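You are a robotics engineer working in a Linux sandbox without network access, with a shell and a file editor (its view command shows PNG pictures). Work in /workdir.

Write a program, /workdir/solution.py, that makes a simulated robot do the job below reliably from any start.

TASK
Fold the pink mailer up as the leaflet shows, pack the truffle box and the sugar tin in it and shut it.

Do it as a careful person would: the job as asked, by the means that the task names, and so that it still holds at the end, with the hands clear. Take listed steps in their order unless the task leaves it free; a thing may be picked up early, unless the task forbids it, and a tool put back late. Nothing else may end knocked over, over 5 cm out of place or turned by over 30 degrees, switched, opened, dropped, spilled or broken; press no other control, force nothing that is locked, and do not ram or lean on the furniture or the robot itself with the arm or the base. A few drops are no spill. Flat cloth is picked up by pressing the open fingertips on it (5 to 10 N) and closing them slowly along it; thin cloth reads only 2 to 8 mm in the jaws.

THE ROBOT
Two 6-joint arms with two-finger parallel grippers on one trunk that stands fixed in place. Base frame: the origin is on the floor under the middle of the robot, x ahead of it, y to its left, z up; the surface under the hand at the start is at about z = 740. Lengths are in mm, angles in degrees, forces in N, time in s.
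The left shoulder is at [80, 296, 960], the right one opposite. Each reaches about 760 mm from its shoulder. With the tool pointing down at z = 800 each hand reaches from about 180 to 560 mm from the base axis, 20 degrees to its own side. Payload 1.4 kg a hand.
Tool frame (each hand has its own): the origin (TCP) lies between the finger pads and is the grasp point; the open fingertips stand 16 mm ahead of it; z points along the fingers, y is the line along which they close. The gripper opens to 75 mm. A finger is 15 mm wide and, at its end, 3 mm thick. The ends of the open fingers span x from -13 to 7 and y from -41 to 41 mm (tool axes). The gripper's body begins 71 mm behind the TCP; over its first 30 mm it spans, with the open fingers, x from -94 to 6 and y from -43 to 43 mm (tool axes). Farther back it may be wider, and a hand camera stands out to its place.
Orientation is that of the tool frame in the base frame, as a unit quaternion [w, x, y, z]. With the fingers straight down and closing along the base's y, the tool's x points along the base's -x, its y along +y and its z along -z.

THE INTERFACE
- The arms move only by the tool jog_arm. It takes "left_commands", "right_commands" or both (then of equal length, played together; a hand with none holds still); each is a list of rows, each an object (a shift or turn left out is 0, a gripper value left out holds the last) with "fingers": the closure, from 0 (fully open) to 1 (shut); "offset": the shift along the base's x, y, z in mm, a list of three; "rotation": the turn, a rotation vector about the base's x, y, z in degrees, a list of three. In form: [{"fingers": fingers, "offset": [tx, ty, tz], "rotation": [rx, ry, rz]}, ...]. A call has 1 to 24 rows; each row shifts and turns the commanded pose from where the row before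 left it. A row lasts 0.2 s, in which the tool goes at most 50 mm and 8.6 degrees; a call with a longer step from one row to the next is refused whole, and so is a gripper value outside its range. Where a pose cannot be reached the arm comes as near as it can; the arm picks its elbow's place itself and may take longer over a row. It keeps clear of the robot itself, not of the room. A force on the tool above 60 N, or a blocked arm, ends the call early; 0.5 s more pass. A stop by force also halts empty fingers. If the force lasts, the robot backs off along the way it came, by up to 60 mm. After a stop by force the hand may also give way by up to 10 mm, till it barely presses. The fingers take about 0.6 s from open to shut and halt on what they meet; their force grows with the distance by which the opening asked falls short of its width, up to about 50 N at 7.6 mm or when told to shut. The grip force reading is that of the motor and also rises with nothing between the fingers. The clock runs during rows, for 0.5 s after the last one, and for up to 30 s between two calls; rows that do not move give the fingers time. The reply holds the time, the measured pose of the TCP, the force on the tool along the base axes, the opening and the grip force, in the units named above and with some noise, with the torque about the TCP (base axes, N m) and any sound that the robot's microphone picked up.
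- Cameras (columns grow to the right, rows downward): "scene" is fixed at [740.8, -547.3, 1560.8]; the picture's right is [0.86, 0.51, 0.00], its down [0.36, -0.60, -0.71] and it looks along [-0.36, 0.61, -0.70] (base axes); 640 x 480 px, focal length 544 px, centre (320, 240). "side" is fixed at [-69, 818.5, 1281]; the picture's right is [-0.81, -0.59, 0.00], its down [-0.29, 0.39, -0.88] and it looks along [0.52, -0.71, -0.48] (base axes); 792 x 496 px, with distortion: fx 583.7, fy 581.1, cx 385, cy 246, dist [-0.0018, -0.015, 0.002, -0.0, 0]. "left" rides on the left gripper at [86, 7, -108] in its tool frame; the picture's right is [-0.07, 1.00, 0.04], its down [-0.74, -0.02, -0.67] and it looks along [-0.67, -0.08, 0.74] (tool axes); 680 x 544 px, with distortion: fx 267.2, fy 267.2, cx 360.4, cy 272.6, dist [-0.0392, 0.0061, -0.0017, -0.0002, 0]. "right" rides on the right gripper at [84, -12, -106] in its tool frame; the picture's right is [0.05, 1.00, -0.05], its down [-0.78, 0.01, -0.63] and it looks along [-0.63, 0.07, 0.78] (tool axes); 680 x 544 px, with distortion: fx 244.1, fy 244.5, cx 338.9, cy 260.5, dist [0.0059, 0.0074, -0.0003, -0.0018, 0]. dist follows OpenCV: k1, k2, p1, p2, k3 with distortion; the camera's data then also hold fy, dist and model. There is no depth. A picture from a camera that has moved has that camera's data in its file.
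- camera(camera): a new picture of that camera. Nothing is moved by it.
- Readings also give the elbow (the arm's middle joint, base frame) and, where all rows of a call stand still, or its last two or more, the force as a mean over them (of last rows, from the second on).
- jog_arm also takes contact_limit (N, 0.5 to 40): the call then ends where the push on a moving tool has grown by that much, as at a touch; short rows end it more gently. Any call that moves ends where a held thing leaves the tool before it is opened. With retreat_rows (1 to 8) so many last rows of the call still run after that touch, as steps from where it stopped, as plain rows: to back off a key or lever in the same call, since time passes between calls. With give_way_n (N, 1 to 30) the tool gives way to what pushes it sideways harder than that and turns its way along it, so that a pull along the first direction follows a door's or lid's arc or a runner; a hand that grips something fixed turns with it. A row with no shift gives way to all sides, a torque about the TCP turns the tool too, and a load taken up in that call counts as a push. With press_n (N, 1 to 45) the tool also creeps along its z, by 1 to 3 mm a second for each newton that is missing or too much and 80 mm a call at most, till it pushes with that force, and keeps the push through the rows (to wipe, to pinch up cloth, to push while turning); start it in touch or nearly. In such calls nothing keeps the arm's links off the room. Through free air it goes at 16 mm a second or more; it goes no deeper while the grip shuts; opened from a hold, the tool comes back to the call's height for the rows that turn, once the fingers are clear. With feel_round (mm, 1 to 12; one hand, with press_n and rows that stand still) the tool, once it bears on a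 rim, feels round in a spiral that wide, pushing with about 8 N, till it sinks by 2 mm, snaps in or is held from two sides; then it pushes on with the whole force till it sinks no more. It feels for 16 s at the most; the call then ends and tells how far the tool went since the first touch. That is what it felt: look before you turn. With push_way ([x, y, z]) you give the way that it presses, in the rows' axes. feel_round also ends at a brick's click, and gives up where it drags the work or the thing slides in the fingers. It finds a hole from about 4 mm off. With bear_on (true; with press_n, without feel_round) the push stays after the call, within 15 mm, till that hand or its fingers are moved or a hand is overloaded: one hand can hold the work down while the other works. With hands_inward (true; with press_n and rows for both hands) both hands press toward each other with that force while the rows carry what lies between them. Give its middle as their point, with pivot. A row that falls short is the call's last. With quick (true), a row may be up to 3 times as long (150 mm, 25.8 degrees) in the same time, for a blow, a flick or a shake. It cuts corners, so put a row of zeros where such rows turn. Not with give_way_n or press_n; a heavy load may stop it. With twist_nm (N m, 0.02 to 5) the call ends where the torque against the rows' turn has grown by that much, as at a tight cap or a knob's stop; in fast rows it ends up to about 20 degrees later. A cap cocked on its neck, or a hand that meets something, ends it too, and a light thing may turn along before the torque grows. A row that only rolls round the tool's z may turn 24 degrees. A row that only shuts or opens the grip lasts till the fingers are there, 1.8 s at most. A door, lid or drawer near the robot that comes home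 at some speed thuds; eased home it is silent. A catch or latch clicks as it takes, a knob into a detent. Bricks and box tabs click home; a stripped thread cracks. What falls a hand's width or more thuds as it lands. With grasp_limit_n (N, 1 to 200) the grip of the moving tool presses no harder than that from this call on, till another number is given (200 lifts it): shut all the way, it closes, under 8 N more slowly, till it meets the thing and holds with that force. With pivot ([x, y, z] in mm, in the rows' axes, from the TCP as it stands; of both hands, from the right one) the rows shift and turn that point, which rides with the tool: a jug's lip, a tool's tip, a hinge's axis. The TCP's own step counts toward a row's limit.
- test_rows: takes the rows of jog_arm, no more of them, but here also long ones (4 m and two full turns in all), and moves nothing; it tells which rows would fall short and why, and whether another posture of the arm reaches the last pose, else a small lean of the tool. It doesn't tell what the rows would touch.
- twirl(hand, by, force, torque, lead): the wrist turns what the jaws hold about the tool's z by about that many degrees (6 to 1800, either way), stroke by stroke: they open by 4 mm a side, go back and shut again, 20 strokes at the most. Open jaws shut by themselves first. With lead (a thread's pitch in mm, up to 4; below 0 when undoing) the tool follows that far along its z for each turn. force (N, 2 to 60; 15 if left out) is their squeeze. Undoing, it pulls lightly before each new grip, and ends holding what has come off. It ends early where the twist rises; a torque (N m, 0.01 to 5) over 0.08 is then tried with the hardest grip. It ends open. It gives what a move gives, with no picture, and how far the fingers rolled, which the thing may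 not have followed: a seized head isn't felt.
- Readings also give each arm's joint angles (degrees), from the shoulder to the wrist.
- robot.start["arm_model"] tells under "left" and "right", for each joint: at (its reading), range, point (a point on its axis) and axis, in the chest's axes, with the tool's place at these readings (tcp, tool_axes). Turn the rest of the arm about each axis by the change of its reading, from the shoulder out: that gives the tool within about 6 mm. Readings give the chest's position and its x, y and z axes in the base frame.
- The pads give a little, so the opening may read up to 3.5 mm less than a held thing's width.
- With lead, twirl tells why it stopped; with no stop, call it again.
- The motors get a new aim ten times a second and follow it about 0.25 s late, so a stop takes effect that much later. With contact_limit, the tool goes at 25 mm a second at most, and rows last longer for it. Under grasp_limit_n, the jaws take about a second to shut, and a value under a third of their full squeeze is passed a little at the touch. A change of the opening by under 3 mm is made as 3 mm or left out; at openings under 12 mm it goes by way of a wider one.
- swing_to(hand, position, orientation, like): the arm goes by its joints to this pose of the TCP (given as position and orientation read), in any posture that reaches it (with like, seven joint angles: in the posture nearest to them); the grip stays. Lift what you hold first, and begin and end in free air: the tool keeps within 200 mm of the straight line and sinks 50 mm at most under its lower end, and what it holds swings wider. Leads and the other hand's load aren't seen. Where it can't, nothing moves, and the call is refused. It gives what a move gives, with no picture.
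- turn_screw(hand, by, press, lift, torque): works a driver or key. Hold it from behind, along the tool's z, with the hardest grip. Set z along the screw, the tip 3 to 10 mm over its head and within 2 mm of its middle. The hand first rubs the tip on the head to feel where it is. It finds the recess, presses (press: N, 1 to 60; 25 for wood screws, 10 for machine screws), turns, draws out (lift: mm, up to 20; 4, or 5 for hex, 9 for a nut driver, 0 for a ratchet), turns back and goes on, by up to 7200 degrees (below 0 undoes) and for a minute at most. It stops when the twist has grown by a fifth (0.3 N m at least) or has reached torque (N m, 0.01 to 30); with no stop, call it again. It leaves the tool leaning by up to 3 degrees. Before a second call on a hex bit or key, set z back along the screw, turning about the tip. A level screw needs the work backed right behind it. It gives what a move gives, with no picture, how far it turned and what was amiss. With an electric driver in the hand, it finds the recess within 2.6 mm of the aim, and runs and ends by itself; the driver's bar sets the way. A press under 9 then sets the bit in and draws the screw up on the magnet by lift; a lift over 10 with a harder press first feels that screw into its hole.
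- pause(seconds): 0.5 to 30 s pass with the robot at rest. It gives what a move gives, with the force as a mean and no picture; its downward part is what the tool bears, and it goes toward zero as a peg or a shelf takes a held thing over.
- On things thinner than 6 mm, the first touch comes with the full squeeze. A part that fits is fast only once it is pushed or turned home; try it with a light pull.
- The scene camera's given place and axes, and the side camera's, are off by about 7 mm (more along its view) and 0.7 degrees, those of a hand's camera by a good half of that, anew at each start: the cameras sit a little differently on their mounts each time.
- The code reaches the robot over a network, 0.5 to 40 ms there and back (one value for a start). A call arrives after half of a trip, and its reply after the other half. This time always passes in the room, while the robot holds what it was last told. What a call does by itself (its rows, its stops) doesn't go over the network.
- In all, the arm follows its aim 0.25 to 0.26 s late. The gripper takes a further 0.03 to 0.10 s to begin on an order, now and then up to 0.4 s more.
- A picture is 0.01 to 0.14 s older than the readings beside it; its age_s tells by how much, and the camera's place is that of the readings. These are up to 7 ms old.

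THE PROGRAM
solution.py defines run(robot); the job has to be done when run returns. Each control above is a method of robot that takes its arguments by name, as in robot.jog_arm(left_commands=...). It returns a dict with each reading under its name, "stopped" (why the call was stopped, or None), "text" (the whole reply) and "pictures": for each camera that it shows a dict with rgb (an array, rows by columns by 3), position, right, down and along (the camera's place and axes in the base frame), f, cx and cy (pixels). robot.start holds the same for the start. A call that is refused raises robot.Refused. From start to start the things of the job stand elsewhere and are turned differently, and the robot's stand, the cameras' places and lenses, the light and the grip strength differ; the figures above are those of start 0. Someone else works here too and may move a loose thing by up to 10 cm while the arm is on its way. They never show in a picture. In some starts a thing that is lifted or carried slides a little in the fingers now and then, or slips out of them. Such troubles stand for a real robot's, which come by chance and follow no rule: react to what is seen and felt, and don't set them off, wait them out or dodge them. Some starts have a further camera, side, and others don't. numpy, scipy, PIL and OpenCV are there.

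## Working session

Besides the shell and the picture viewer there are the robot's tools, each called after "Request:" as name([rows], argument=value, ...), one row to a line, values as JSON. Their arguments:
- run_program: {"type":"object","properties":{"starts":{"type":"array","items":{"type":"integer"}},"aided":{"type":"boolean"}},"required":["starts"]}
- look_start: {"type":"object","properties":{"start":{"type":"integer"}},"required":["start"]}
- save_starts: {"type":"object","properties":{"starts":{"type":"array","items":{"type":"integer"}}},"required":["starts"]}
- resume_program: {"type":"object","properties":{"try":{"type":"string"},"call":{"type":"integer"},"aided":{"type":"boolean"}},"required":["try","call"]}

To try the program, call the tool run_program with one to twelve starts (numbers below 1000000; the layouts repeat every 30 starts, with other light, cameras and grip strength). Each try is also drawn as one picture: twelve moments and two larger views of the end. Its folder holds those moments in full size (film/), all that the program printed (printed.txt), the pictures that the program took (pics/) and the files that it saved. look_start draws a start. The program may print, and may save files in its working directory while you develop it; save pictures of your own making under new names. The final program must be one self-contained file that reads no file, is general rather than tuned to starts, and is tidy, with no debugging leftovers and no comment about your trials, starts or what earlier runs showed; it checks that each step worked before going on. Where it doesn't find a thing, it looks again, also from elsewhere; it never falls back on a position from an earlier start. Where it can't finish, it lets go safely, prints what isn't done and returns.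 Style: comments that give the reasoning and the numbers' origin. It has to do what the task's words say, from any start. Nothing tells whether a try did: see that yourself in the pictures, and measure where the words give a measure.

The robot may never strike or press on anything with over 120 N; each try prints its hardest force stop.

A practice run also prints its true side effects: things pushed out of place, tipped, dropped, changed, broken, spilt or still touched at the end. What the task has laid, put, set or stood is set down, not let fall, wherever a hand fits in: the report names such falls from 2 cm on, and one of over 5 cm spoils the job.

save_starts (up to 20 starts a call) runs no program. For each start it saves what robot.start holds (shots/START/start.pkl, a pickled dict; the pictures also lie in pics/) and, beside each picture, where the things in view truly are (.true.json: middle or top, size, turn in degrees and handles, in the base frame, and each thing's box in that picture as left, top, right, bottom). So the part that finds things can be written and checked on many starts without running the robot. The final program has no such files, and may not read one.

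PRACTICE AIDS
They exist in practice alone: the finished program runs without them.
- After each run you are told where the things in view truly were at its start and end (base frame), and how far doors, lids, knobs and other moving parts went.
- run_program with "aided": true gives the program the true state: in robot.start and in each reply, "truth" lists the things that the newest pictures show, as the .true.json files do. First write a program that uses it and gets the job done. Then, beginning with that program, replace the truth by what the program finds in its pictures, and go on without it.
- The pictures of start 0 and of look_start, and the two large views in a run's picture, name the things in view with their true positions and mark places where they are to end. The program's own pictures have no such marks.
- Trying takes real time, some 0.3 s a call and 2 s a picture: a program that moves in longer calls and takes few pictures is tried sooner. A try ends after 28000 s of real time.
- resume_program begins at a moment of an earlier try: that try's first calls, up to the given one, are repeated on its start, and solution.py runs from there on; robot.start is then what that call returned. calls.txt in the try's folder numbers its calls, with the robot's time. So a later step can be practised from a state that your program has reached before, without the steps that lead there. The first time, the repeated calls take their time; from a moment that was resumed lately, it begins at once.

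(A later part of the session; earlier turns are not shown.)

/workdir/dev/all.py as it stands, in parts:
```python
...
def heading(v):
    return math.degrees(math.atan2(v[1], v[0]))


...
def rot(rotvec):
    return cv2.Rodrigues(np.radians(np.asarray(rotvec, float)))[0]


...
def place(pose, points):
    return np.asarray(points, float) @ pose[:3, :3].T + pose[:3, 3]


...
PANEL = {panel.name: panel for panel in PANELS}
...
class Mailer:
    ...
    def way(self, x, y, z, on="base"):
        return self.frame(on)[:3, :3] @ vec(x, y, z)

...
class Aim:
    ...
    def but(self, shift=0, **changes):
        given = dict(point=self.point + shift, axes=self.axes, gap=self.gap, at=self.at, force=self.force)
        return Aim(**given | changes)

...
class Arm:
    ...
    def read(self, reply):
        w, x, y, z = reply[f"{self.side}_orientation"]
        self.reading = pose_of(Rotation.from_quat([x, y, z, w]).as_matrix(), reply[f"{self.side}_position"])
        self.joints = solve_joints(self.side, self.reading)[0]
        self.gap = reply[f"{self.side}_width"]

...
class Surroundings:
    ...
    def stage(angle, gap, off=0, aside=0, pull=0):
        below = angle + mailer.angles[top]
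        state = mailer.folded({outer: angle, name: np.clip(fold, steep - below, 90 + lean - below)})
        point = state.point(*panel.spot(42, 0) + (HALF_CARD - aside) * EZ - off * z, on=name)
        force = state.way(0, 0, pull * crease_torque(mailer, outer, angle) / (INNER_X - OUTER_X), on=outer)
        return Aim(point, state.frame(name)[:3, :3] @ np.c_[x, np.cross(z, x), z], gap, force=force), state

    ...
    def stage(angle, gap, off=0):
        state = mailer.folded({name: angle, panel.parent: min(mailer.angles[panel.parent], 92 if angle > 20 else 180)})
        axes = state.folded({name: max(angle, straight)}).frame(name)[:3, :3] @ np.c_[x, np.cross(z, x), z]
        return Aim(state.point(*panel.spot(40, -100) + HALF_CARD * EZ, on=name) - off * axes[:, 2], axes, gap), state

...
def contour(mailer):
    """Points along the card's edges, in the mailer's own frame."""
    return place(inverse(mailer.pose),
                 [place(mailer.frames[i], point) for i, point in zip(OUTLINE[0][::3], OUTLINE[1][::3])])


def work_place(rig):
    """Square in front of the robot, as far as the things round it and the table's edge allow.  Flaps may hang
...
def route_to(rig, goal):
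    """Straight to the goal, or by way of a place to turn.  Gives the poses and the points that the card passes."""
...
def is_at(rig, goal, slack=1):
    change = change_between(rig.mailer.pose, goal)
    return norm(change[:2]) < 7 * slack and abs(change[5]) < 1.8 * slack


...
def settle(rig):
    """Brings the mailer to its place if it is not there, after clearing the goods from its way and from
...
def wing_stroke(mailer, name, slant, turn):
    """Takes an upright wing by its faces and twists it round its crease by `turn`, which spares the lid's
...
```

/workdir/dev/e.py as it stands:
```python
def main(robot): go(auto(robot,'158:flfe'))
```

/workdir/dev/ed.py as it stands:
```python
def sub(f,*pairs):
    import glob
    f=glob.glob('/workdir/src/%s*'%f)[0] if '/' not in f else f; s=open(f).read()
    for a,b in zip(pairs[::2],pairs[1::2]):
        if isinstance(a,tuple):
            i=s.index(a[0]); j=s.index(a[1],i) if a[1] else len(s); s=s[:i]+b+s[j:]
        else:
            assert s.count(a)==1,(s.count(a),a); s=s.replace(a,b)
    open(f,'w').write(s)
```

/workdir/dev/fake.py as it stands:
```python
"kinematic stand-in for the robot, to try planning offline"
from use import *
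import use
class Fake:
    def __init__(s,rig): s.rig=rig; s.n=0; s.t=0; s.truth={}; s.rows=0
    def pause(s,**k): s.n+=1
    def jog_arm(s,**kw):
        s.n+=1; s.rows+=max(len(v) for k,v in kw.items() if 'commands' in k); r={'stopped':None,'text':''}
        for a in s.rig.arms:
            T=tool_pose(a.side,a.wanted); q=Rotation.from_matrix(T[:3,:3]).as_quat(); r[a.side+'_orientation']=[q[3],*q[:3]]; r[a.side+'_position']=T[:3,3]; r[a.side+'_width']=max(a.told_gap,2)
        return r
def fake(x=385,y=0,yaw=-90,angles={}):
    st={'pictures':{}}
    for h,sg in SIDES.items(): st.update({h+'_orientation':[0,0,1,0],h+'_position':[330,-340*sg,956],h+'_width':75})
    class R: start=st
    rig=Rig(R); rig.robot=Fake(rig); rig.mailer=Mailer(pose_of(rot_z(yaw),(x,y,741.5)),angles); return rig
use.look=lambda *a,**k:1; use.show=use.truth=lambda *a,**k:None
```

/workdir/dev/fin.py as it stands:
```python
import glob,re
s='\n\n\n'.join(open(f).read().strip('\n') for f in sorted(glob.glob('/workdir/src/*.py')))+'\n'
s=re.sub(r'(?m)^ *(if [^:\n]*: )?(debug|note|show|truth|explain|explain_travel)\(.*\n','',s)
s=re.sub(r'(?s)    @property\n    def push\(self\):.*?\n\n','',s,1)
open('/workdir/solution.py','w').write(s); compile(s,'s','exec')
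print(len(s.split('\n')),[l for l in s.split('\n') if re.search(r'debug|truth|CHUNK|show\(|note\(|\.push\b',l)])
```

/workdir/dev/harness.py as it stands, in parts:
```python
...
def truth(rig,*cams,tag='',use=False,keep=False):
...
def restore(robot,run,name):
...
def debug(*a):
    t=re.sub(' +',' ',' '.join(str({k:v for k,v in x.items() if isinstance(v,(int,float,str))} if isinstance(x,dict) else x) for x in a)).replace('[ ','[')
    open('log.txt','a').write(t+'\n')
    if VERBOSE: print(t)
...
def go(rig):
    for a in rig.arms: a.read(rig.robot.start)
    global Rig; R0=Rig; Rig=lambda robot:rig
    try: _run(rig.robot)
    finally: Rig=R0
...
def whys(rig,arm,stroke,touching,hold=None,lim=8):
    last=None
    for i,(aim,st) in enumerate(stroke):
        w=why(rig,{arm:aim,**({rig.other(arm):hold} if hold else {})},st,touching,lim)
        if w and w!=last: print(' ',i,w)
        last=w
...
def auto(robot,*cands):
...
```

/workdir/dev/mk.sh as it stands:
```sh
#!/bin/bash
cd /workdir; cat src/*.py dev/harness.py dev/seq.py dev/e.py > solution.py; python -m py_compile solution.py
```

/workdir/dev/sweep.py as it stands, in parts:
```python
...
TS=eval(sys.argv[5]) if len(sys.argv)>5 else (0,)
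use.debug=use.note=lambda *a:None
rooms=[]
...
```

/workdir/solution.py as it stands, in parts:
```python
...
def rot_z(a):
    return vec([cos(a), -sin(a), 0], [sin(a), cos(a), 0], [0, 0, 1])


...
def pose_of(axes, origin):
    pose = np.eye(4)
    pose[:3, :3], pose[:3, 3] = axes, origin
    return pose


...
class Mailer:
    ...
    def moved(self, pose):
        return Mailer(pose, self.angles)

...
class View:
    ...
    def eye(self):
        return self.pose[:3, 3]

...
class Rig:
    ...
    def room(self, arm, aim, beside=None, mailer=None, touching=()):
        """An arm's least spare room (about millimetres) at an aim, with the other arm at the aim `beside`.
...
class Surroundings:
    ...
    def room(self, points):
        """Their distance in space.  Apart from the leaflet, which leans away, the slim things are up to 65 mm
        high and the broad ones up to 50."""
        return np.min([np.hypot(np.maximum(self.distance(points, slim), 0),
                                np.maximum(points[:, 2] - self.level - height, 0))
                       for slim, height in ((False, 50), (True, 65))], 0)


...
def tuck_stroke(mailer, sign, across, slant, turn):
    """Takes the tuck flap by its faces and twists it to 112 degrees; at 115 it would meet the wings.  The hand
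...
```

```bash
cd /workdir/dev; md5sum ../solution.py; sed -i 's/use.latch_side=stop/use.latch_side=use.inspect=stop/' sweep.py; cat > t1.py <<'E'
from fake import *
for x,y,t in ((460,0,3),(465,-25,0),(465,0,4)):
    rig=restore(None,'158_start212/','fllw'); rig.robot=Fake(rig); rig.surroundings=None; rig.goods={}
    rig.mailer=rig.mailer.moved(pose_of(rot_z(t-90),(x,y,rig.mailer.middle[2]))); arm=rig.right; arm.correction=np.eye(4)
    print(x,y,t)
    for turn in (80,74,68):
        for slant in (28,33,38,43,50):
            out=[]
            for across in (10,20,35):
                st=tuck_stroke(rig.mailer,arm.sign,across,slant,turn); r=[rig.room(arm,a,None,s,['tuck flap']) for a,s in st]; i=int(np.argmin(r))
                out.append('%d:%s'%(i,why(rig,{arm:st[i][0]},st[i][1],['tuck flap'],r[i]+0.5)))
            print(' ',turn,slant,*out,sep=' | ')
E
python t1.py | cut -c1-200
```

```text
cdc8638f752bf874bb31b3b89a179b3c  ../solution.py
460 0 3
  | 80 | 28 | 19:-1 r rlw f(-4,-48) | 19:-9 r rlw f(-2,-38) | 0:-54 r own [ 10  61  17  92  62 -71]
  | 80 | 33 | 0:-53 r own [ 15  58  22  87  56 -66] | 0:-53 r own [ 14  58  22  89  57 -68] | 0:-55 r own [ 12  58  22  91  57 -71]
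  | 80 | 38 | 0:-58 r own [ 16  57  22  89  51 -66] | 0:-58 r own [ 15  57  22  91  52 -67] | 0:-58 r own [ 14  57  22  93  52 -70]
  | 80 | 43 | 0:-64 r own [ 18  56  22  91  46 -65] | 0:-63 r own [ 17  56  22  92  47 -67] | 0:-63 r own [ 15  56  22  94  47 -69]
  | 80 | 50 | 0:-72 r own [ 20  55  22  93  39 -64] | 0:-71 r own [ 19  55  22  94  39 -66] | 0:-70 r own [ 18  55  22  96  40 -68]
  | 74 | 28 | 19:-1 r rlw f(-4,-48) | 19:-9 r rlw f(-2,-38) | 0:-54 r own [ 10  61  17  92  62 -71]
  | 74 | 33 | 0:-53 r own [ 15  58  22  87  56 -66] | 0:-53 r own [ 14  58  22  89  57 -68] | 0:-55 r own [ 12  58  22  91  57 -71]
  | 74 | 38 | 0:-58 r own [ 16  57  22  89  51 -66] | 0:-58 r own [ 15  57  22  91  52 -67] | 0:-58 r own [ 14  57  22  93  52 -70]
  | 74 | 43 | 0:-64 r own [ 18  56  22  91  46 -65] | 0:-63 r own [ 17  56  22  92  47 -67] | 0:-63 r own [ 15  56  22  94  47 -69]
  | 74 | 50 | 0:-72 r own [ 20  55  22  93  39 -64] | 0:-71 r own [ 19  55  22  94  39 -66] | 0:-70 r own [ 18  55  22  96  40 -68]
  | 68 | 28 | 19:-1 r rlw f(-4,-48) | 19:-9 r rlw f(-2,-38) | 0:-54 r own [ 10  61  17  92  62 -71]
  | 68 | 33 | 0:-53 r own [ 15  58  22  87  56 -66] | 0:-53 r own [ 14  58  22  89  57 -68] | 0:-55 r own [ 12  58  22  91  57 -71]
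  | 68 | 38 | 0:-58 r own [ 16  57  22  89  51 -66] | 0:-58 r own [ 15  57  22  91  52 -67] | 0:-58 r own [ 14  57  22  93  52 -70]
  | 68 | 43 | 0:-64 r own [ 18  56  22  91  46 -65] | 0:-63 r own [ 17  56  22  92  47 -67] | 0:-63 r own [ 15  56  22  94  47 -69]
  | 68 | 50 | 0:-72 r own [ 20  55  22  93  39 -64] | 0:-71 r own [ 19  55  22  94  39 -66] | 0:-70 r own [ 18  55  22  96  40 -68]
465 -25 0
  | 80 | 28 | 19:-1 r rlw f(-4,-48) | 19:-9 r rlw f(-2,-38) | 19:-14 r rlw f(0,-23)
  | 80 | 33 | 0:-52 r own [ 12  59  19  90  56 -66] | 0:-54 r own [ 10  59  18  92  57 -68] | 0:-57 r own [  9  60  16  95  57 -71]
  | 80 | 38 | 0:-54 r own [ 13  56  22  90  51 -66] | 0:-55 r own [ 12  56  22  91  52 -68] | 0:-57 r own [ 10  56  22  94  52 -70]
  | 80 | 43 | 0:-59 r own [ 15  56  22  92  46 -65] | 0:-59 r own [ 14  55  22  93  47 -67] | 0:-58 r own [ 12  55  22  95  47 -69]
  | 80 | 50 | 0:-67 r own [ 17  55  22  94  39 -64] | 0:-66 r own [ 16  55  22  95  39 -66] | 0:-65 r own [ 15  54  22  96  40 -68]
  | 74 | 28 | 19:-1 r rlw f(-4,-48) | 19:-9 r rlw f(-2,-38) | 19:-14 r rlw f(0,-23)
  | 74 | 33 | 0:-52 r own [ 12  59  19  90  56 -66] | 0:-54 r own [ 10  59  18  92  57 -68] | 0:-57 r own [  9  60  16  95  57 -71]
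  | 74 | 38 | 0:-54 r own [ 13  56  22  90  51 -66] | 0:-55 r own [ 12  56  22  91  52 -68] | 0:-57 r own [ 10  56  22  94  52 -70]
  | 74 | 43 | 0:-59 r own [ 15  56  22  92  46 -65] | 0:-59 r own [ 14  55  22  93  47 -67] | 0:-58 r own [ 12  55  22  95  47 -69]
  | 74 | 50 | 0:-67 r own [ 17  55  22  94  39 -64] | 0:-66 r own [ 16  55  22  95  39 -66] | 0:-65 r own [ 15  54  22  96  40 -68]
  | 68 | 28 | 19:-1 r rlw f(-4,-48) | 19:-9 r rlw f(-2,-38) | 19:-14 r rlw f(0,-23)
  | 68 | 33 | 0:-52 r own [ 12  59  19  90  56 -66] | 0:-54 r own [ 10  59  18  92  57 -68] | 0:-57 r own [  9  60  16  95  57 -71]
  | 68 | 38 | 0:-54 r own [ 13  56  22  90  51 -66] | 0:-55 r own [ 12  56  22  91  52 -68] | 0:-57 r own [ 10  56  22  94  52 -70]
  | 68 | 43 | 0:-59 r own [ 15  56  22  92  46 -65] | 0:-59 r own [ 14  55  22  93  47 -67] | 0:-58 r own [ 12  55  22  95  47 -69]
  | 68 | 50 | 0:-67 r own [ 17  55  22  94  39 -64] | 0:-66 r own [ 16  55  22  95  39 -66] | 0:-65 r own [ 15  54  22  96  40 -68]
465 0 4
  | 80 | 28 | 0:-52 r own [ 13  60  22  86  62 -68] | 0:-52 r own [ 12  60  22  88  62 -70] | 0:-55 r own [ 10  60  22  91  62 -73]
  | 80 | 33 | 0:-57 r own [ 15  58  22  88  57 -68] | 0:-57 r own [ 14  58  22  90  57 -70] | 0:-58 r own [ 12  58  22  92  57 -73]
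  | 80 | 38 | 0:-62 r own [ 16  57  22  90  52 -67] | 0:-62 r own [ 15  57  22  91  52 -69] | 0:-62 r own [ 13  57  22  94  52 -72]
  | 80 | 43 | 0:-68 r own [ 18  56  22  92  47 -67] | 0:-67 r own [ 17  56  22  93  47 -68] | 0:-67 r own [ 15  56  22  95  47 -71]
  | 80 | 50 | 0:-75 r own [ 20  56  22  94  40 -66] | 0:-75 r own [ 19  55  22  95  40 -67] | 0:-74 r own [ 18  55  22  96  40 -69]
  | 74 | 28 | 0:-52 r own [ 13  60  22  86  62 -68] | 0:-52 r own [ 12  60  22  88  62 -70] | 0:-55 r own [ 10  60  22  91  62 -73]
  | 74 | 33 | 0:-57 r own [ 15  58  22  88  57 -68] | 0:-57 r own [ 14  58  22  90  57 -70] | 0:-58 r own [ 12  58  22  92  57 -73]
  | 74 | 38 | 0:-62 r own [ 16  57  22  90  52 -67] | 0:-62 r own [ 15  57  22  91  52 -69] | 0:-62 r own [ 13  57  22  94  52 -72]
  | 74 | 43 | 0:-68 r own [ 18  56  22  92  47 -67] | 0:-67 r own [ 17  56  22  93  47 -68] | 0:-67 r own [ 15  56  22  95  47 -71]
  | 74 | 50 | 0:-75 r own [ 20  56  22  94  40 -66] | 0:-75 r own [ 19  55  22  95  40 -67] | 0:-74 r own [ 18  55  22  96  40 -69]
  | 68 | 28 | 0:-52 r own [ 13  60  22  86  62 -68] | 0:-52 r own [ 12  60  22  88  62 -70] | 0:-55 r own [ 10  60  22  91  62 -73]
  | 68 | 33 | 0:-57 r own [ 15  58  22  88  57 -68] | 0:-57 r own [ 14  58  22  90  57 -70] | 0:-58 r own [ 12  58  22  92  57 -73]
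  | 68 | 38 | 0:-62 r own [ 16  57  22  90  52 -67] | 0:-62 r own [ 15  57  22  91  52 -69] | 0:-62 r own [ 13  57  22  94  52 -72]
  | 68 | 43 | 0:-68 r own [ 18  56  22  92  47 -67] | 0:-67 r own [ 17  56  22  93  47 -68] | 0:-67 r own [ 15  56  22  95  47 -71]
  | 68 | 50 | 0:-75 r own [ 20  56  22  94  40 -66] | 0:-75 r own [ 19  55  22  95  40 -67] | 0:-74 r own [ 18  55  22  96  40 -69]
```

View /workdir/runs/160_start240/film.png

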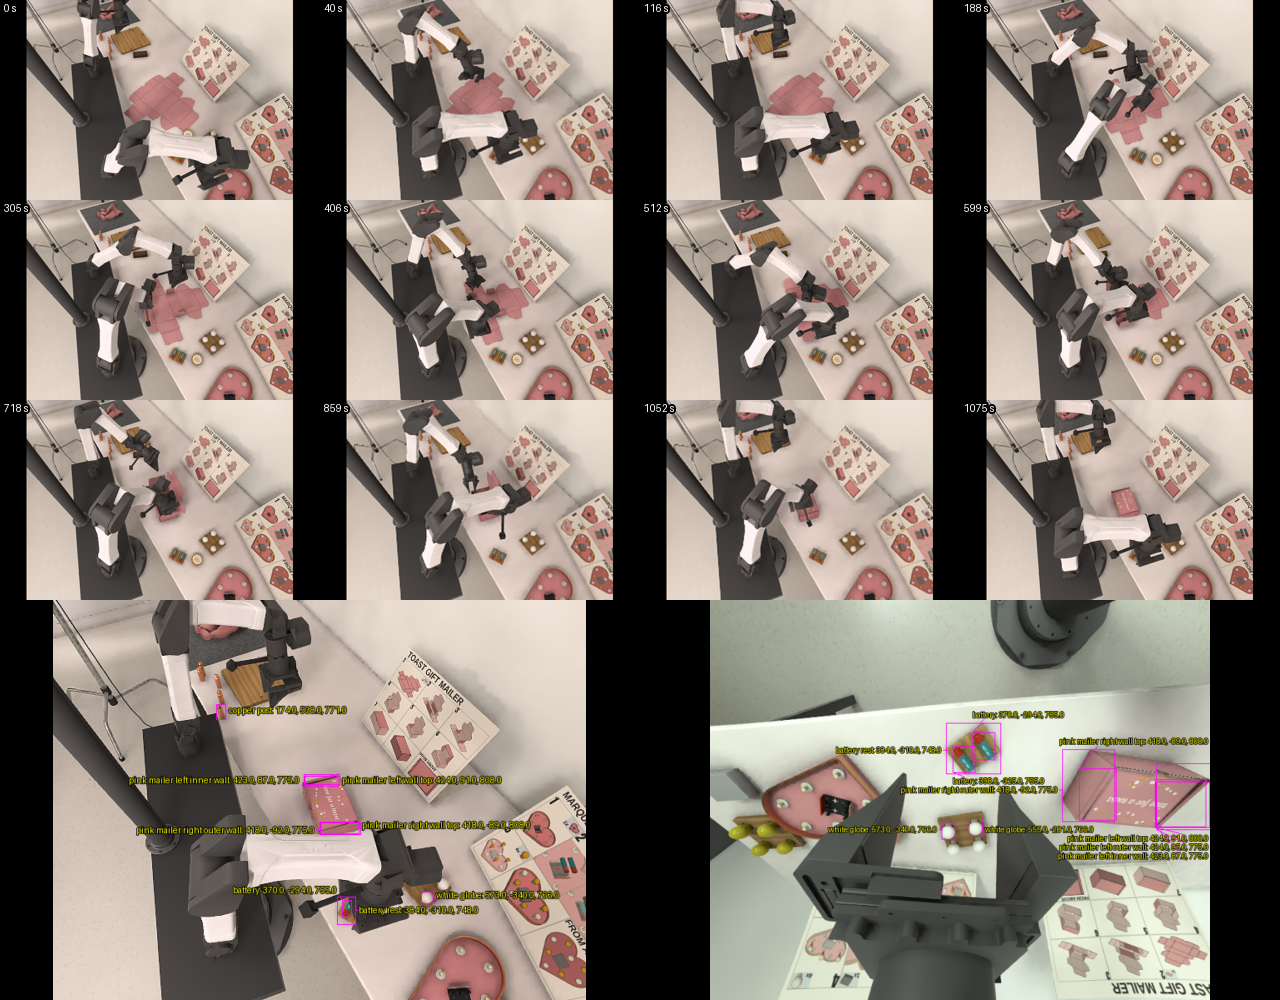

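```bash
cd /workdir/dev; for d in ../runs/1[2-5]*_start{15,45,75,105,135}; do [ -f $d/log.txt ] && { echo $d; grep -A2 -E "^== (fold the tuck|fold the .* lid wing|tuck in)" $d/log.txt | grep -E "look|room" | cut -c1-80; }; done 2>/dev/null | tail -30; cat > t1.py <<'E'
from fake import *
print(PANEL['tuck flap'].length)
for x,y,t in ((460,0,3),(465,-25,0),(465,0,4)):
    rig=restore(None,'158_start212/','fllw'); rig.robot=Fake(rig); rig.surroundings=None; rig.goods={}
    rig.mailer=rig.mailer.moved(pose_of(rot_z(t-90),(x,y,rig.mailer.middle[2]))); arm=rig.right; arm.correction=np.eye(4)
    for slant in (33,38):
        st=tuck_stroke(rig.mailer,arm.sign,10,slant,80); print(x,y,t,slant,np.round([rig.room(arm,a,None,s,['tuck flap']) for a,s in st]).astype(int))
        a,s=st[0]; print('   less off',[round(rig.room(arm,a.but(d*a.axes[:,2]),None,s,['tuck flap'])) for d in (5,10,15,20)],'lean',[round(rig.room(arm,a.but(axes=rot(s.way(l,0,0))@a.axes),None,s,['tuck flap'])) for l in (5,10,15)])
E
python t1.py
```

```text
../runs/122_start75
../runs/124_start105
#481 look rl [449. 1.4] -90.0
#503 look lr [449.5 3.2] -89.1
 room 5 set_up
#547 look rl [451.9 1.6] -90.0
#607 look rl [425.8 10.8] -91.1
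../runs/151_start135
#470 look rl [460.3 -1.3] -89.6
#492 look lr [461.2 1. ] -88.9
 room 1 set_up
 room 3 set_up
60.19999999999999
460 0 3 33 [-53   6   6  22  22  22  22  22  22  22  22  22  22  22  22  20  16  12   7   2  13  19  22  22  22  22  57]
   less off [-52, -51, -1, 0] lean [11, 28, 45]
460 0 3 38 [-58 -53 -53  23  25  25  25  25  25  25  25  25  25  25  25  25  21  17  12   6  18  24  25  25  25  25  63]
   less off [-57, -57, -56, -55] lean [1, 18, 36]
465 -25 0 33 [-52  15  15  22  22  22  22  22  22  22  22  22  22  22  22  20  16  12   7   2  13  19  22  22  22  22  57]
   less off [1, 5, 8, 10] lean [20, 37, 54]
465 -25 0 38 [-54   4   4  25  25  25  25  25  25  25  25  25  25  25  25  25  21  17  12   6  18  24  25  25  25  25  63]
   less off [-53, -52, -51, -2] lean [9, 27, 45]
465 0 4 33 [-57 -51 -51  22  22  22  22  22  22  22  22  22  22  22  22  20  16  12   7   2  13  19  22  22  22  22  57]
   less off [-56, -56, -55, -54] lean [1, 19, 36]
465 0 4 38 [-62 -57 -57  15  25  25  25  25  25  25  25  25  25  25  25  25  21  17  12   6  18  24  25  25  25  25  63]
   less off [-62, -61, -60, -60] lean [-54, 10, 28]
```

```bash
cd /workdir/dev; cat > p.py <<'E'
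from ed import sub
sub('k_','def tuck_stroke(mailer, sign, across, slant, turn):','def tuck_stroke(mailer, sign, across, slant, turn, lean):',
'''so the lid is leant back for the rest, and brought upright again afterward."""''',
'''so the lid is leant back for the rest, and brought upright again afterward.  Far from
    the robot the hand has to `lean` toward it from the start; the shutting jaws bring the flap to its slope."""''',
'''    lid, fold = mailer.angles["lid"], mailer.angles["tuck flap"]
''','''    lid, fold, wide = mailer.angles["lid"], mailer.angles["tuck flap"] + lean, 36 + 2 * lean
''',
'return [stage(lid, fold, 36, 45), stage(lid, fold, 36), stage(lid, fold),','return [stage(lid, fold, wide, 45), stage(lid, fold, wide), stage(lid, fold),',
'''across=across, slant=slant, turn=turn)
             for turn in (80, 74) for slant in (38, 33, 43) for across in (10, 20))''',
'''across=across, slant=slant, turn=turn, lean=lean)
             for lean in (0, 10) for turn in (80, 74) for slant in (38, 33, 43) for across in (10, 20))''')
E
python p.py; sed -i 's/^use.debug=use.note=lambda \*a:None/use.debug=lambda *a:None; kw=[]; use.note=lambda k,*a:kw.append(k)/; s/row.append(.%9s.%((.%.0f.%min(rooms) if rooms else .ok.)+res))/row.append("%22s"%(("%.0f"%min(rooms) if rooms else "ok")+res+" "+",".join(str(v) for v in (kw[-1] if kw and kw[-1] else {}).values() if isinstance(v,int)))); kw.clear()/' sweep.py
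(python sweep.py 158_start212 til "(400,425,465)" "(-20,0,20)" "(-4,4)" > s1.txt 2>&1 &) ; timeout 500 python sweep.py 158_start212 ftf "(400,425,445,465)" "(-20,0,20)" "(-4,0,4)"; cat s1.txt
cat > t1.py <<'E'
from fake import *
for x,y,t in ((465,0,4),(465,-25,4)):
    rig=restore(None,'158_start212/','pst'); rig.robot=Fake(rig); rig.surroundings=None; rig.goods={}
    rig.mailer=rig.mailer.moved(pose_of(rot_z(t-90),(x,y,rig.mailer.middle[2]))); arm=rig.right; arm.correction=np.eye(4); n='right lid wing'
    for slant in (44,50,56,62,68):
        st=wing_stroke(rig.mailer,n,slant,88); print(x,y,t,slant,np.round([rig.room(arm,a,None,s,[n]) for a,s in st]).astype(int)); whys(rig,arm,st[:2],[n],lim=0)
E
python t1.py
```

```text
== ftf
-4 400         5 1,10,38,80,0         5 1,10,38,80,0         5 1,10,38,80,0
-4 425         5 1,10,38,80,0         5 1,10,38,80,0         5 1,10,38,80,0
-4 445         5 1,10,38,80,0         5 1,10,38,80,0         5 1,10,38,80,0
-4 465         5 1,10,38,80,0         5 1,10,38,80,0         5 1,20,38,80,0
0 400         5 1,10,38,80,0         5 1,10,38,80,0         5 1,10,38,80,0
0 425         5 1,10,38,80,0         5 1,10,38,80,0         5 1,10,38,80,0
0 445        5 1,10,38,80,10         5 1,10,38,80,0         5 1,10,38,80,0
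0 465        5 1,10,38,80,10        5 1,10,38,80,10        5 1,10,38,80,10
4 400         5 1,10,38,80,0         5 1,10,38,80,0         5 1,10,38,80,0
4 425        5 1,10,38,80,10        5 1,10,38,80,10        5 1,10,38,80,10
4 445        5 1,10,38,80,10        5 1,10,38,80,10        5 1,10,38,80,10
4 465        5 1,10,38,80,10        5 1,10,38,80,10        5 1,10,38,80,10
== til
-4 400                     3                      3                      3 
-4 425                     3                      3                      3 
-4 465                     3                      3                      3 
4 400                     3                      3                      3 
4 425                     3                      3                      3 
4 465              -53!room               -53!room               -55!room 
465 0 4 44 [-51  23  23  30  30  30  30  30  30  30  30  29  28  27  26  24  28  27  26  25  23  21  18  14   7  -2 -11 -21 -31 -31 -18  -5   7  15  20  23  25  27  18  60]
  0 -51 r own [  6  60  32  89  45 -84]
465 0 4 50 [-1 26 26 27 27 27 27 27 27 27 27 27 27 27 27 27 30 30 30 30 31 33 30 26 22 18 12  2 -8 -8  6 16 22 27 32 31 30 30 27 68]
  0 -1 r own [  4  61  35  88  51 -87]
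465 0 4 56 [-51  28  28  28  28  28  28  28  28  28  28  28  28  28  28  28  31  30  31  31  33  35  37  38  34  30  25  20  13  13  22  28  34  39  36  33  31  31  28  67]
  0 -51 r own [  2  62  36  89  56 -91]
465 0 4 62 [-53  28  28  31  31  31  31  31  31  31  31  31  31  31  31  31  33  32  33  33  35  37  40  41  43  42  34  24  14  14  27  40  43  40  38  35  33  32  31  68]
  0 -53 r own [  0  64  36  91  62 -95]
465 0 4 68 [-58  24  24  33  33  33  33  33  33  33  33  33  33  33  33  33  36  35  35  36  38  40  41  43  45  41  35  25  15  15  28  40  45  42  41  38  36  35  33  67]
  0 -58 r own [  -2   68   33   96   68 -101]
465 -25 4 44 [-55  17  17  30  30  30  30  30  30  30  30  29  28  27  26  24  28  27  26  25  23  21  18  14   7  -2 -11 -21 -31 -31 -18  -5   7  15  20  23  25  27  18  60]
  0 -55 r own [  3  61  31  93  45 -88]
465 -25 4 50 [-55  18  18  27  27  27  27  27  27  27  27  27  27  27  27  27  30  30  30  30  31  33  30  26  22  18  12   2  -8  -8   6  16  22  27  32  31  30  30  27  68]
  0 -55 r own [  1  62  32  93  50 -91]
465 -25 4 56 [-57  17  17  28  28  28  28  28  28  28  28  28  28  28  28  28  31  30  31  31  33  35  37  38  34  30  25  20  13  13  22  28  34  39  36  33  31  31  28  67]
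  0 -57 r own [ -1  64  32  95  56 -96]
465 -25 4 62 [-61  13  13  31  31  31  31  31  31  31  31  31  31  31  31  31  33  32  33  33  35  37  40  41  43  42  34  24  14  14  27  40  43  40  38  35  33  32  31  68]
  0 -61 r own [  -3   67   29   99   62 -101]
465 -25 4 68 [-69   5   5  33  33  33  33  33  33  33  33  33  33  33  33  33  36  35  35  36  38  40  41  43  45  41  35  25  15  15  28  40  45  42  41  38  36  35  33  64]
  0 -69 r own [  -4   73   23  107   67 -108]
```

```bash
cd /workdir/dev; cat > p.py <<'E'
from ed import sub
sub('j2','''    route, swept = ([], place(rig.mailer.pose, contour(rig.mailer))) if is_at(rig, goal, 2) else route_to(rig, goal)
''','''    # A step that keeps failing may be just out of reach, so a finished tray is then placed more exactly.
    there = is_at(rig, goal, 1 if rig.attempt > 1 and len(rig.latched) == 2 else 2)
    route, swept = ([], place(rig.mailer.pose, contour(rig.mailer))) if there else route_to(rig, goal)
''')
E
python p.py; tr '\n' ';' < ../runs/151_start135/cks.txt; echo "def main(robot): go(auto(robot,'151:fllw'))" > e.py; ./mk.sh; grep -n "def auto" -A12 harness.py
```

```text
cal 61 110;llbe 99 175;flbe 116 200;lrbe 135 234;frbe 152 265;lfw 174 299;ffw 204 357;flfe 224 405;frfe 244 445;lliw 263 481;lriw 282 515;rlow 303 551;rrow 324 594;crs 385 703;cls 409 745;ptb 440 811;pst 465 850;frlw 487 890;fllw 509 934;ftf 531 984;til 578 1061;171:def auto(robot,*cands):
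172-    "restores the checkpoint whose arms stand as the robot's do now"
173-    import glob
174-    best=None
175-    for c in cands:
176-        for f in glob.glob('/workdir/runs/%s*/ck_%s.pkl'%tuple(c.split(':'))):
177-            rig=restore(robot,f.split('/')[-2]+'/../'+f.split('/')[-2],f.split('ck_')[-1][:-4]) if 0 else None
178-            n,st=pickle.load(open(f,'rb')); d=sum(norm(st[s]['reading'][:3,3]-robot.start[s+'_position']) for s in SIDES)
179-            if best is None or d<best[0]: best=(d,f)
180-    assert best[0]<6,best
181-    return restore(robot,best[1].split('/')[-2]+'/',best[1].split('ck_')[-1][:-4])
```

Request:
resume_program(try="151_start135", call=509, aided=true)

```text
start 135: the program ran to its end; ended at 1077 s after 73 calls; force stops 0; side effects: none; picture: runs/161_start135/film.png
truly, at the start (base frame, mm): pink mailer middle [480.0, 181.0, 743.0], turned -86.0 degrees; truffle box middle [711.0, 404.0, 754.0], turned 108.0 degrees; pink mailer inside top [484.0, 181.0, 745.0], turned -86.0 degrees; sugar tin middle [470.0, -187.0, 752.0], turned 55.0 degrees; copper post middle [340.0, 665.0, 773.0], turned 10.0 degrees; battery middle [501.0, -301.0, 757.0], turned -65.0 degrees; copper post middle [406.0, 609.0, 773.0], turned 27.0 degrees; battery rest middle [519.0, -292.0, 750.0], turned -65.0 degrees; battery middle [538.0, -283.0, 757.0], turned -65.0 degrees; copper post middle [372.0, 705.0, 773.0], turned 27.0 degrees; pink mailer left front ear middle [381.0, 291.0, 743.0], turned to -0.0 degrees (shut 90.0, open 0.0); pink mailer left inner wall middle [466.0, 381.0, 743.0], turned to -0.0 degrees (shut 90.0, open 0.0); copper post middle [348.0, 807.0, 773.0], turned 39.0 degrees; pink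 mailer left wall top middle [469.0, 344.0, 743.0], turned to -0.0 degrees (shut 90.0, open 0.0); white globe middle [642.0, -272.0, 768.0], turned 32.0 degrees; pink mailer left outer wall middle [471.0, 308.0, 743.0], turned to -0.0 degrees (shut 90.0, open 0.0)
truly, at the end (base frame, mm): pink mailer middle [462.0, 3.0, 743.0], turned -90.0 degrees; truffle box middle [493.0, 16.0, 757.0], turned -90.0 degrees; pink mailer inside top [466.0, 3.0, 745.0], turned -90.0 degrees; battery middle [501.0, -301.0, 757.0], turned -65.0 degrees; battery rest middle [519.0, -292.0, 750.0], turned -65.0 degrees; battery middle [538.0, -283.0, 757.0], turned -65.0 degrees; pink mailer left wall top middle [461.0, 93.0, 810.0], turned to 93.7 degrees (shut 90.0, open 0.0); pink mailer left front ear middle [428.0, 93.0, 776.0], turned to 89.5 degrees (shut 90.0, open 0.0); pink mailer right wall top middle [462.0, -87.0, 810.0], turned to 93.1 degrees (shut 90.0, open 0.0); pink mailer left outer wall middle [461.0, 97.0, 777.0], turned to 89.6 degrees (shut 90.0, open 0.0); pink mailer right front ear middle [429.0, -87.0, 776.0], turned to 89.5 degrees (shut 90.0, open 0.0); pink mailer left inner wall middle [461.0, 89.0, 777.0], turned to 85.6 degrees (shut 90.0, open 0.0); copper post middle [406.0, 609.0, 773.0], turned 27.0 degrees; pink mailer left lid wing middle [462.0, 81.0, 784.0], turned to 99.9 degrees (shut 90.0, open 0.0); pink mailer right outer wall middle [462.0, -91.0, 777.0], turned to 89.6 degrees (shut 90.0, open 0.0); pink mailer right inner wall middle [462.0, -83.0, 777.0], turned to 86.3 degrees (shut 90.0, open 0.0)
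truly, parts that move: pink mailer left front ear turns from 90 (shut) to 0 (open) degrees: -0 at the start, -74.5 to 149.5 on the way, 89.5 at the end; pink mailer left inner wall turns from 90 (shut) to 0 (open) degrees: -0 at the start, -0 to 120.9 on the way, 85.6 at the end; pink mailer left wall top turns from 90 (shut) to 0 (open) degrees: -0 at the start, -0.1 to 94.9 on the way, 93.7 at the end; pink mailer left outer wall turns from 90 (shut) to 0 (open) degrees: -0 at the start, -0 to 90.4 on the way, 89.6 at the end; pink mailer front wall turns from 90 (shut) to 0 (open) degrees: 0 at the start, 0 to 160 on the way, 89.4 at the end; pink mailer left back ear turns from 90 (shut) to 0 (open) degrees: 0 at the start, 0 to 157.8 on the way, 89.5 at the end; pink mailer back wall turns from 90 (shut) to 0 (open) degrees: -0 at the start, -0 to 91.1 on the way, 90.8 at the end; pink mailer right front ear turns from 90 (shut) to 0 (open) degrees: -0 at the start, -74.5 to 149.6 on the way, 89.5 at the end
The mailer is folded, packed and shut.
```

```bash
cd /workdir/dev; cat ../runs/161_start135/notes.txt; grep -E "TRUE|look|room|==" ../runs/161_start135/log.txt | cut -c1-150 | sed -n '1,9p;$p'; cat > e.py <<'E'
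def main(robot):
    rig=auto(robot,'151:fllw')
    for a in rig.arms: a.read(rig.robot.start)
    debug('goal',work_place(rig)[:2,3],heading(work_place(rig)[:,0])); rig.attempt=2; settle(rig); truth(rig,'scene'); go(rig)
E
./mk.sh
```

```text
{'sign': 1, 'across': 10, 'slant': 38, 'turn': 80, 'lean': 10} [-54.1 -59. ] [ 6.2 -0.  -7.9]
 [-88. -33.] [ 8.7 -0.  -5. ]
== fold the tuck flap 0
 room 5 set_up
#515 look rl [462.3 -0.7] -89.9
 #524 TRUE [461, 1, 743] -90 fw=90 bw=85 l=-25 tf=110 lfe=90 lbe=90 low=90 lwt=94 liw=86 llw=100 rwt=93 rlw=98
#529 look rl [460.7 -0.4] -90.0 l=-5(+1) tf=67(+2)
 #530 TRUE [461, 1, 743] -90 fw=90 bw=91 l=-7 tf=65 lfe=90 lbe=90 low=90 lwt=94 liw=86 llw=100 rwt=93 rlw=98
== tuck in the lid 0
 room 3 set_up
#535 look rl [461.7 -0.2] -90.0
 #578 TRUE [462, 3, 743] -90 fw=89 l=92 tf=88 lfe=90 low=90 lwt=94 liw=86 llw=100 rfe=90 row=90 rwt=93 riw=86 rlw=98
```

Request:
resume_program(try="151_start135", call=509, aided=true)

```text
start 135: the program ran to its end; ended at 1090 s after 83 calls; force stops 0; side effects: none; picture: runs/162_start135/film.png
truly, at the start (base frame, mm): pink mailer middle [480.0, 181.0, 743.0], turned -86.0 degrees; truffle box middle [711.0, 404.0, 754.0], turned 108.0 degrees; pink mailer inside top [484.0, 181.0, 745.0], turned -86.0 degrees; sugar tin middle [470.0, -187.0, 752.0], turned 55.0 degrees; copper post middle [340.0, 665.0, 773.0], turned 10.0 degrees; battery middle [501.0, -301.0, 757.0], turned -65.0 degrees; copper post middle [406.0, 609.0, 773.0], turned 27.0 degrees; battery rest middle [519.0, -292.0, 750.0], turned -65.0 degrees; battery middle [538.0, -283.0, 757.0], turned -65.0 degrees; copper post middle [372.0, 705.0, 773.0], turned 27.0 degrees; pink mailer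 left front ear middle [381.0, 291.0, 743.0], turned to -0.0 degrees (shut 90.0, open 0.0); pink mailer left inner wall middle [466.0, 381.0, 743.0], turned to -0.0 degrees (shut 90.0, open 0.0); copper post middle [348.0, 807.0, 773.0], turned 39.0 degrees; pink mailer left wall top middle [469.0, 344.0, 743.0], turned to -0.0 degrees (shut 90.0, open 0.0); white globe middle [642.0, -272.0, 768.0], turned 32.0 degrees; pink mailer left outer wall middle [471.0, 308.0, 743.0], turned to -0.0 degrees (shut 90.0, open 0.0)
truly, at the end (base frame, mm): pink mailer middle [430.0, 1.0, 743.0], turned -95.0 degrees; truffle box middle [462.0, 11.0, 757.0], turned -95.0 degrees; sugar tin middle [406.0, -13.0, 755.0], turned 40.0 degrees; battery middle [501.0, -301.0, 757.0], turned -65.0 degrees; battery rest middle [519.0, -292.0, 750.0], turned -65.0 degrees; battery middle [538.0, -283.0, 757.0], turned -65.0 degrees; pink mailer right wall top middle [422.0, -89.0, 810.0], turned to 93.1 degrees (shut 90.0, open 0.0); pink mailer left wall top middle [437.0, 91.0, 810.0], turned to 93.8 degrees (shut 90.0, open 0.0); pink mailer left front ear middle [404.0, 94.0, 776.0], turned to 89.5 degrees (shut 90.0, open 0.0); pink mailer right outer wall middle [422.0, -92.0, 777.0], turned to 89.6 degrees (shut 90.0, open 0.0); pink mailer left outer wall middle [437.0, 94.0, 777.0], turned to 89.6 degrees (shut 90.0, open 0.0); pink mailer right inner wall middle [423.0, -85.0, 777.0], turned to 86.3 degrees (shut 90.0, open 0.0); pink mailer left inner wall middle [437.0, 87.0, 777.0], turned to 85.6 degrees (shut 90.0, open 0.0); pink mailer right lid wing middle [425.0, -77.0, 785.0], turned to 98.1 degrees (shut 90.0, open 0.0); pink mailer left lid wing middle [438.0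, 79.0, 785.0], turned to 99.8 degrees (shut 90.0, open 0.0); copper post middle [406.0, 609.0, 773.0], turned 27.0 degrees
truly, parts that move: pink mailer left front ear turns from 90 (shut) to 0 (open) degrees: -0 at the start, -0 to 89.6 on the way, 89.5 at the end; pink mailer left inner wall turns from 90 (shut) to 0 (open) degrees: -0 at the start, -0 to 85.7 on the way, 85.6 at the end; pink mailer left wall top turns from 90 (shut) to 0 (open) degrees: -0 at the start, -0 to 95 on the way, 93.8 at the end; pink mailer left outer wall turns from 90 (shut) to 0 (open) degrees: -0 at the start, -0 to 89.8 on the way, 89.6 at the end; pink mailer right wall top turns from 90 (shut) to 0 (open) degrees: 93.2 at the start, 93.1 to 93.2 on the way, 93.1 at the end; pink mailer left lid wing turns from 90 (shut) to 0 (open) degrees: 100.1 at the start, 99.8 to 100.1 on the way, 99.8 at the end; pink mailer right inner wall turns from 90 (shut) to 0 (open) degrees: 86.2 at the start, 86.2 to 86.3 on the way, 86.3 at the end; pink mailer right outer wall turns from 90 (shut) to 0 (open) degrees: 89.6 at the start, 89.6 to 89.6 on the way, 89.6 at the end
The mailer is folded, packed and shut.
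```

```bash
cd /workdir/dev; grep -E "goal|route|TRUE|look|room|==" ../runs/162_start135/log.txt | cut -c1-150 | sed -n '1,14p;$p'; python fin.py 2>/dev/null; md5sum ../solution.py; diff final_160.py ../solution.py
```

```text
goal [450. 0.] -90.0
route [(array([450., 0.]), -90)]
#512 look r [463. -1.5] -89.5
#518 look r [447.2 0.1] -90.3 fw=90(+0)
 #519 TRUE [448, 3, 743] -90 fw=89 bw=89 l=-1 lfe=90 lwt=94 liw=86 llw=100 rfe=90 row=90 rwt=93 riw=86 rlw=98
== fold the tuck flap 0
 room 5 set_up
#526 look rl [447. 1.3] -90.6
 #535 TRUE [447, 2, 743] -90 fw=90 bw=85 l=-24 tf=110 lfe=90 low=90 lwt=94 liw=86 llw=100 rbe=90 rwt=93 rlw=98
#540 look rl [447. 0.8] -90.4 l=-6(+1) tf=66(+1)
 #541 TRUE [447, 2, 743] -90 fw=90 bw=91 l=-8 tf=64 lfe=90 low=90 lwt=94 liw=86 llw=100 rfe=90 rwt=93 rlw=98
== tuck in the lid 0
 room 3 set_up
#546 look rl [447.9 1.3] -90.4
 #588 TRUE [430, 1, 743] -95 fw=89 l=91 tf=88 lfe=90 low=90 lwt=94 liw=86 llw=100 rfe=90 row=90 rwt=93 riw=86 rlw=98
2677 []
16bb42f4f9304f820e01be973cb6fd8b  ../solution.py
2353c2353,2355
<     route, swept = ([], place(rig.mailer.pose, contour(rig.mailer))) if is_at(rig, goal, 2) else route_to(rig, goal)
---
>     # A step that keeps failing may be just out of reach, so a finished tray is then placed more exactly.
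>     there = is_at(rig, goal, 1 if rig.attempt > 1 and len(rig.latched) == 2 else 2)
>     route, swept = ([], place(rig.mailer.pose, contour(rig.mailer))) if there else route_to(rig, goal)
2417c2419
< def tuck_stroke(mailer, sign, across, slant, turn):
---
> def tuck_stroke(mailer, sign, across, slant, turn, lean):
2419c2421,2422
<     can only dip by `turn`, so the lid is leant back for the rest, and brought upright again afterward."""
---
>     can only dip by `turn`, so the lid is leant back for the rest, and brought upright again afterward.  Far from
>     the robot the hand has to `lean` toward it from the start; the shutting jaws bring the flap to its slope."""
2426c2429
<     lid, fold = mailer.angles["lid"], mailer.angles["tuck flap"]
---
>     lid, fold, wide = mailer.angles["lid"], mailer.angles["tuck flap"] + lean, 36 + 2 * lean
2428c2431
<     return [stage(lid, fold, 36, 45), stage(lid, fold, 36), stage(lid, fold),
---
>     return [stage(lid, fold, wide, 45), stage(lid, fold, wide), stage(lid, fold),
2436,2437c2439,2440
<     plans = (partial(tuck_stroke, sign=arm.sign, across=across, slant=slant, turn=turn)
<              for turn in (80, 74) for slant in (38, 33, 43) for across in (10, 20))
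---
>     plans = (partial(tuck_stroke, sign=arm.sign, across=across, slant=slant, turn=turn, lean=lean)
>              for lean in (0, 10) for turn in (80, 74) for slant in (38, 33, 43) for across in (10, 20))
```

```bash
cd /workdir; cp solution.py dev/final_163.py; rm -rf src_163; cp -r src src_163; md5sum solution.py
```

```text
16bb42f4f9304f820e01be973cb6fd8b  solution.py
```

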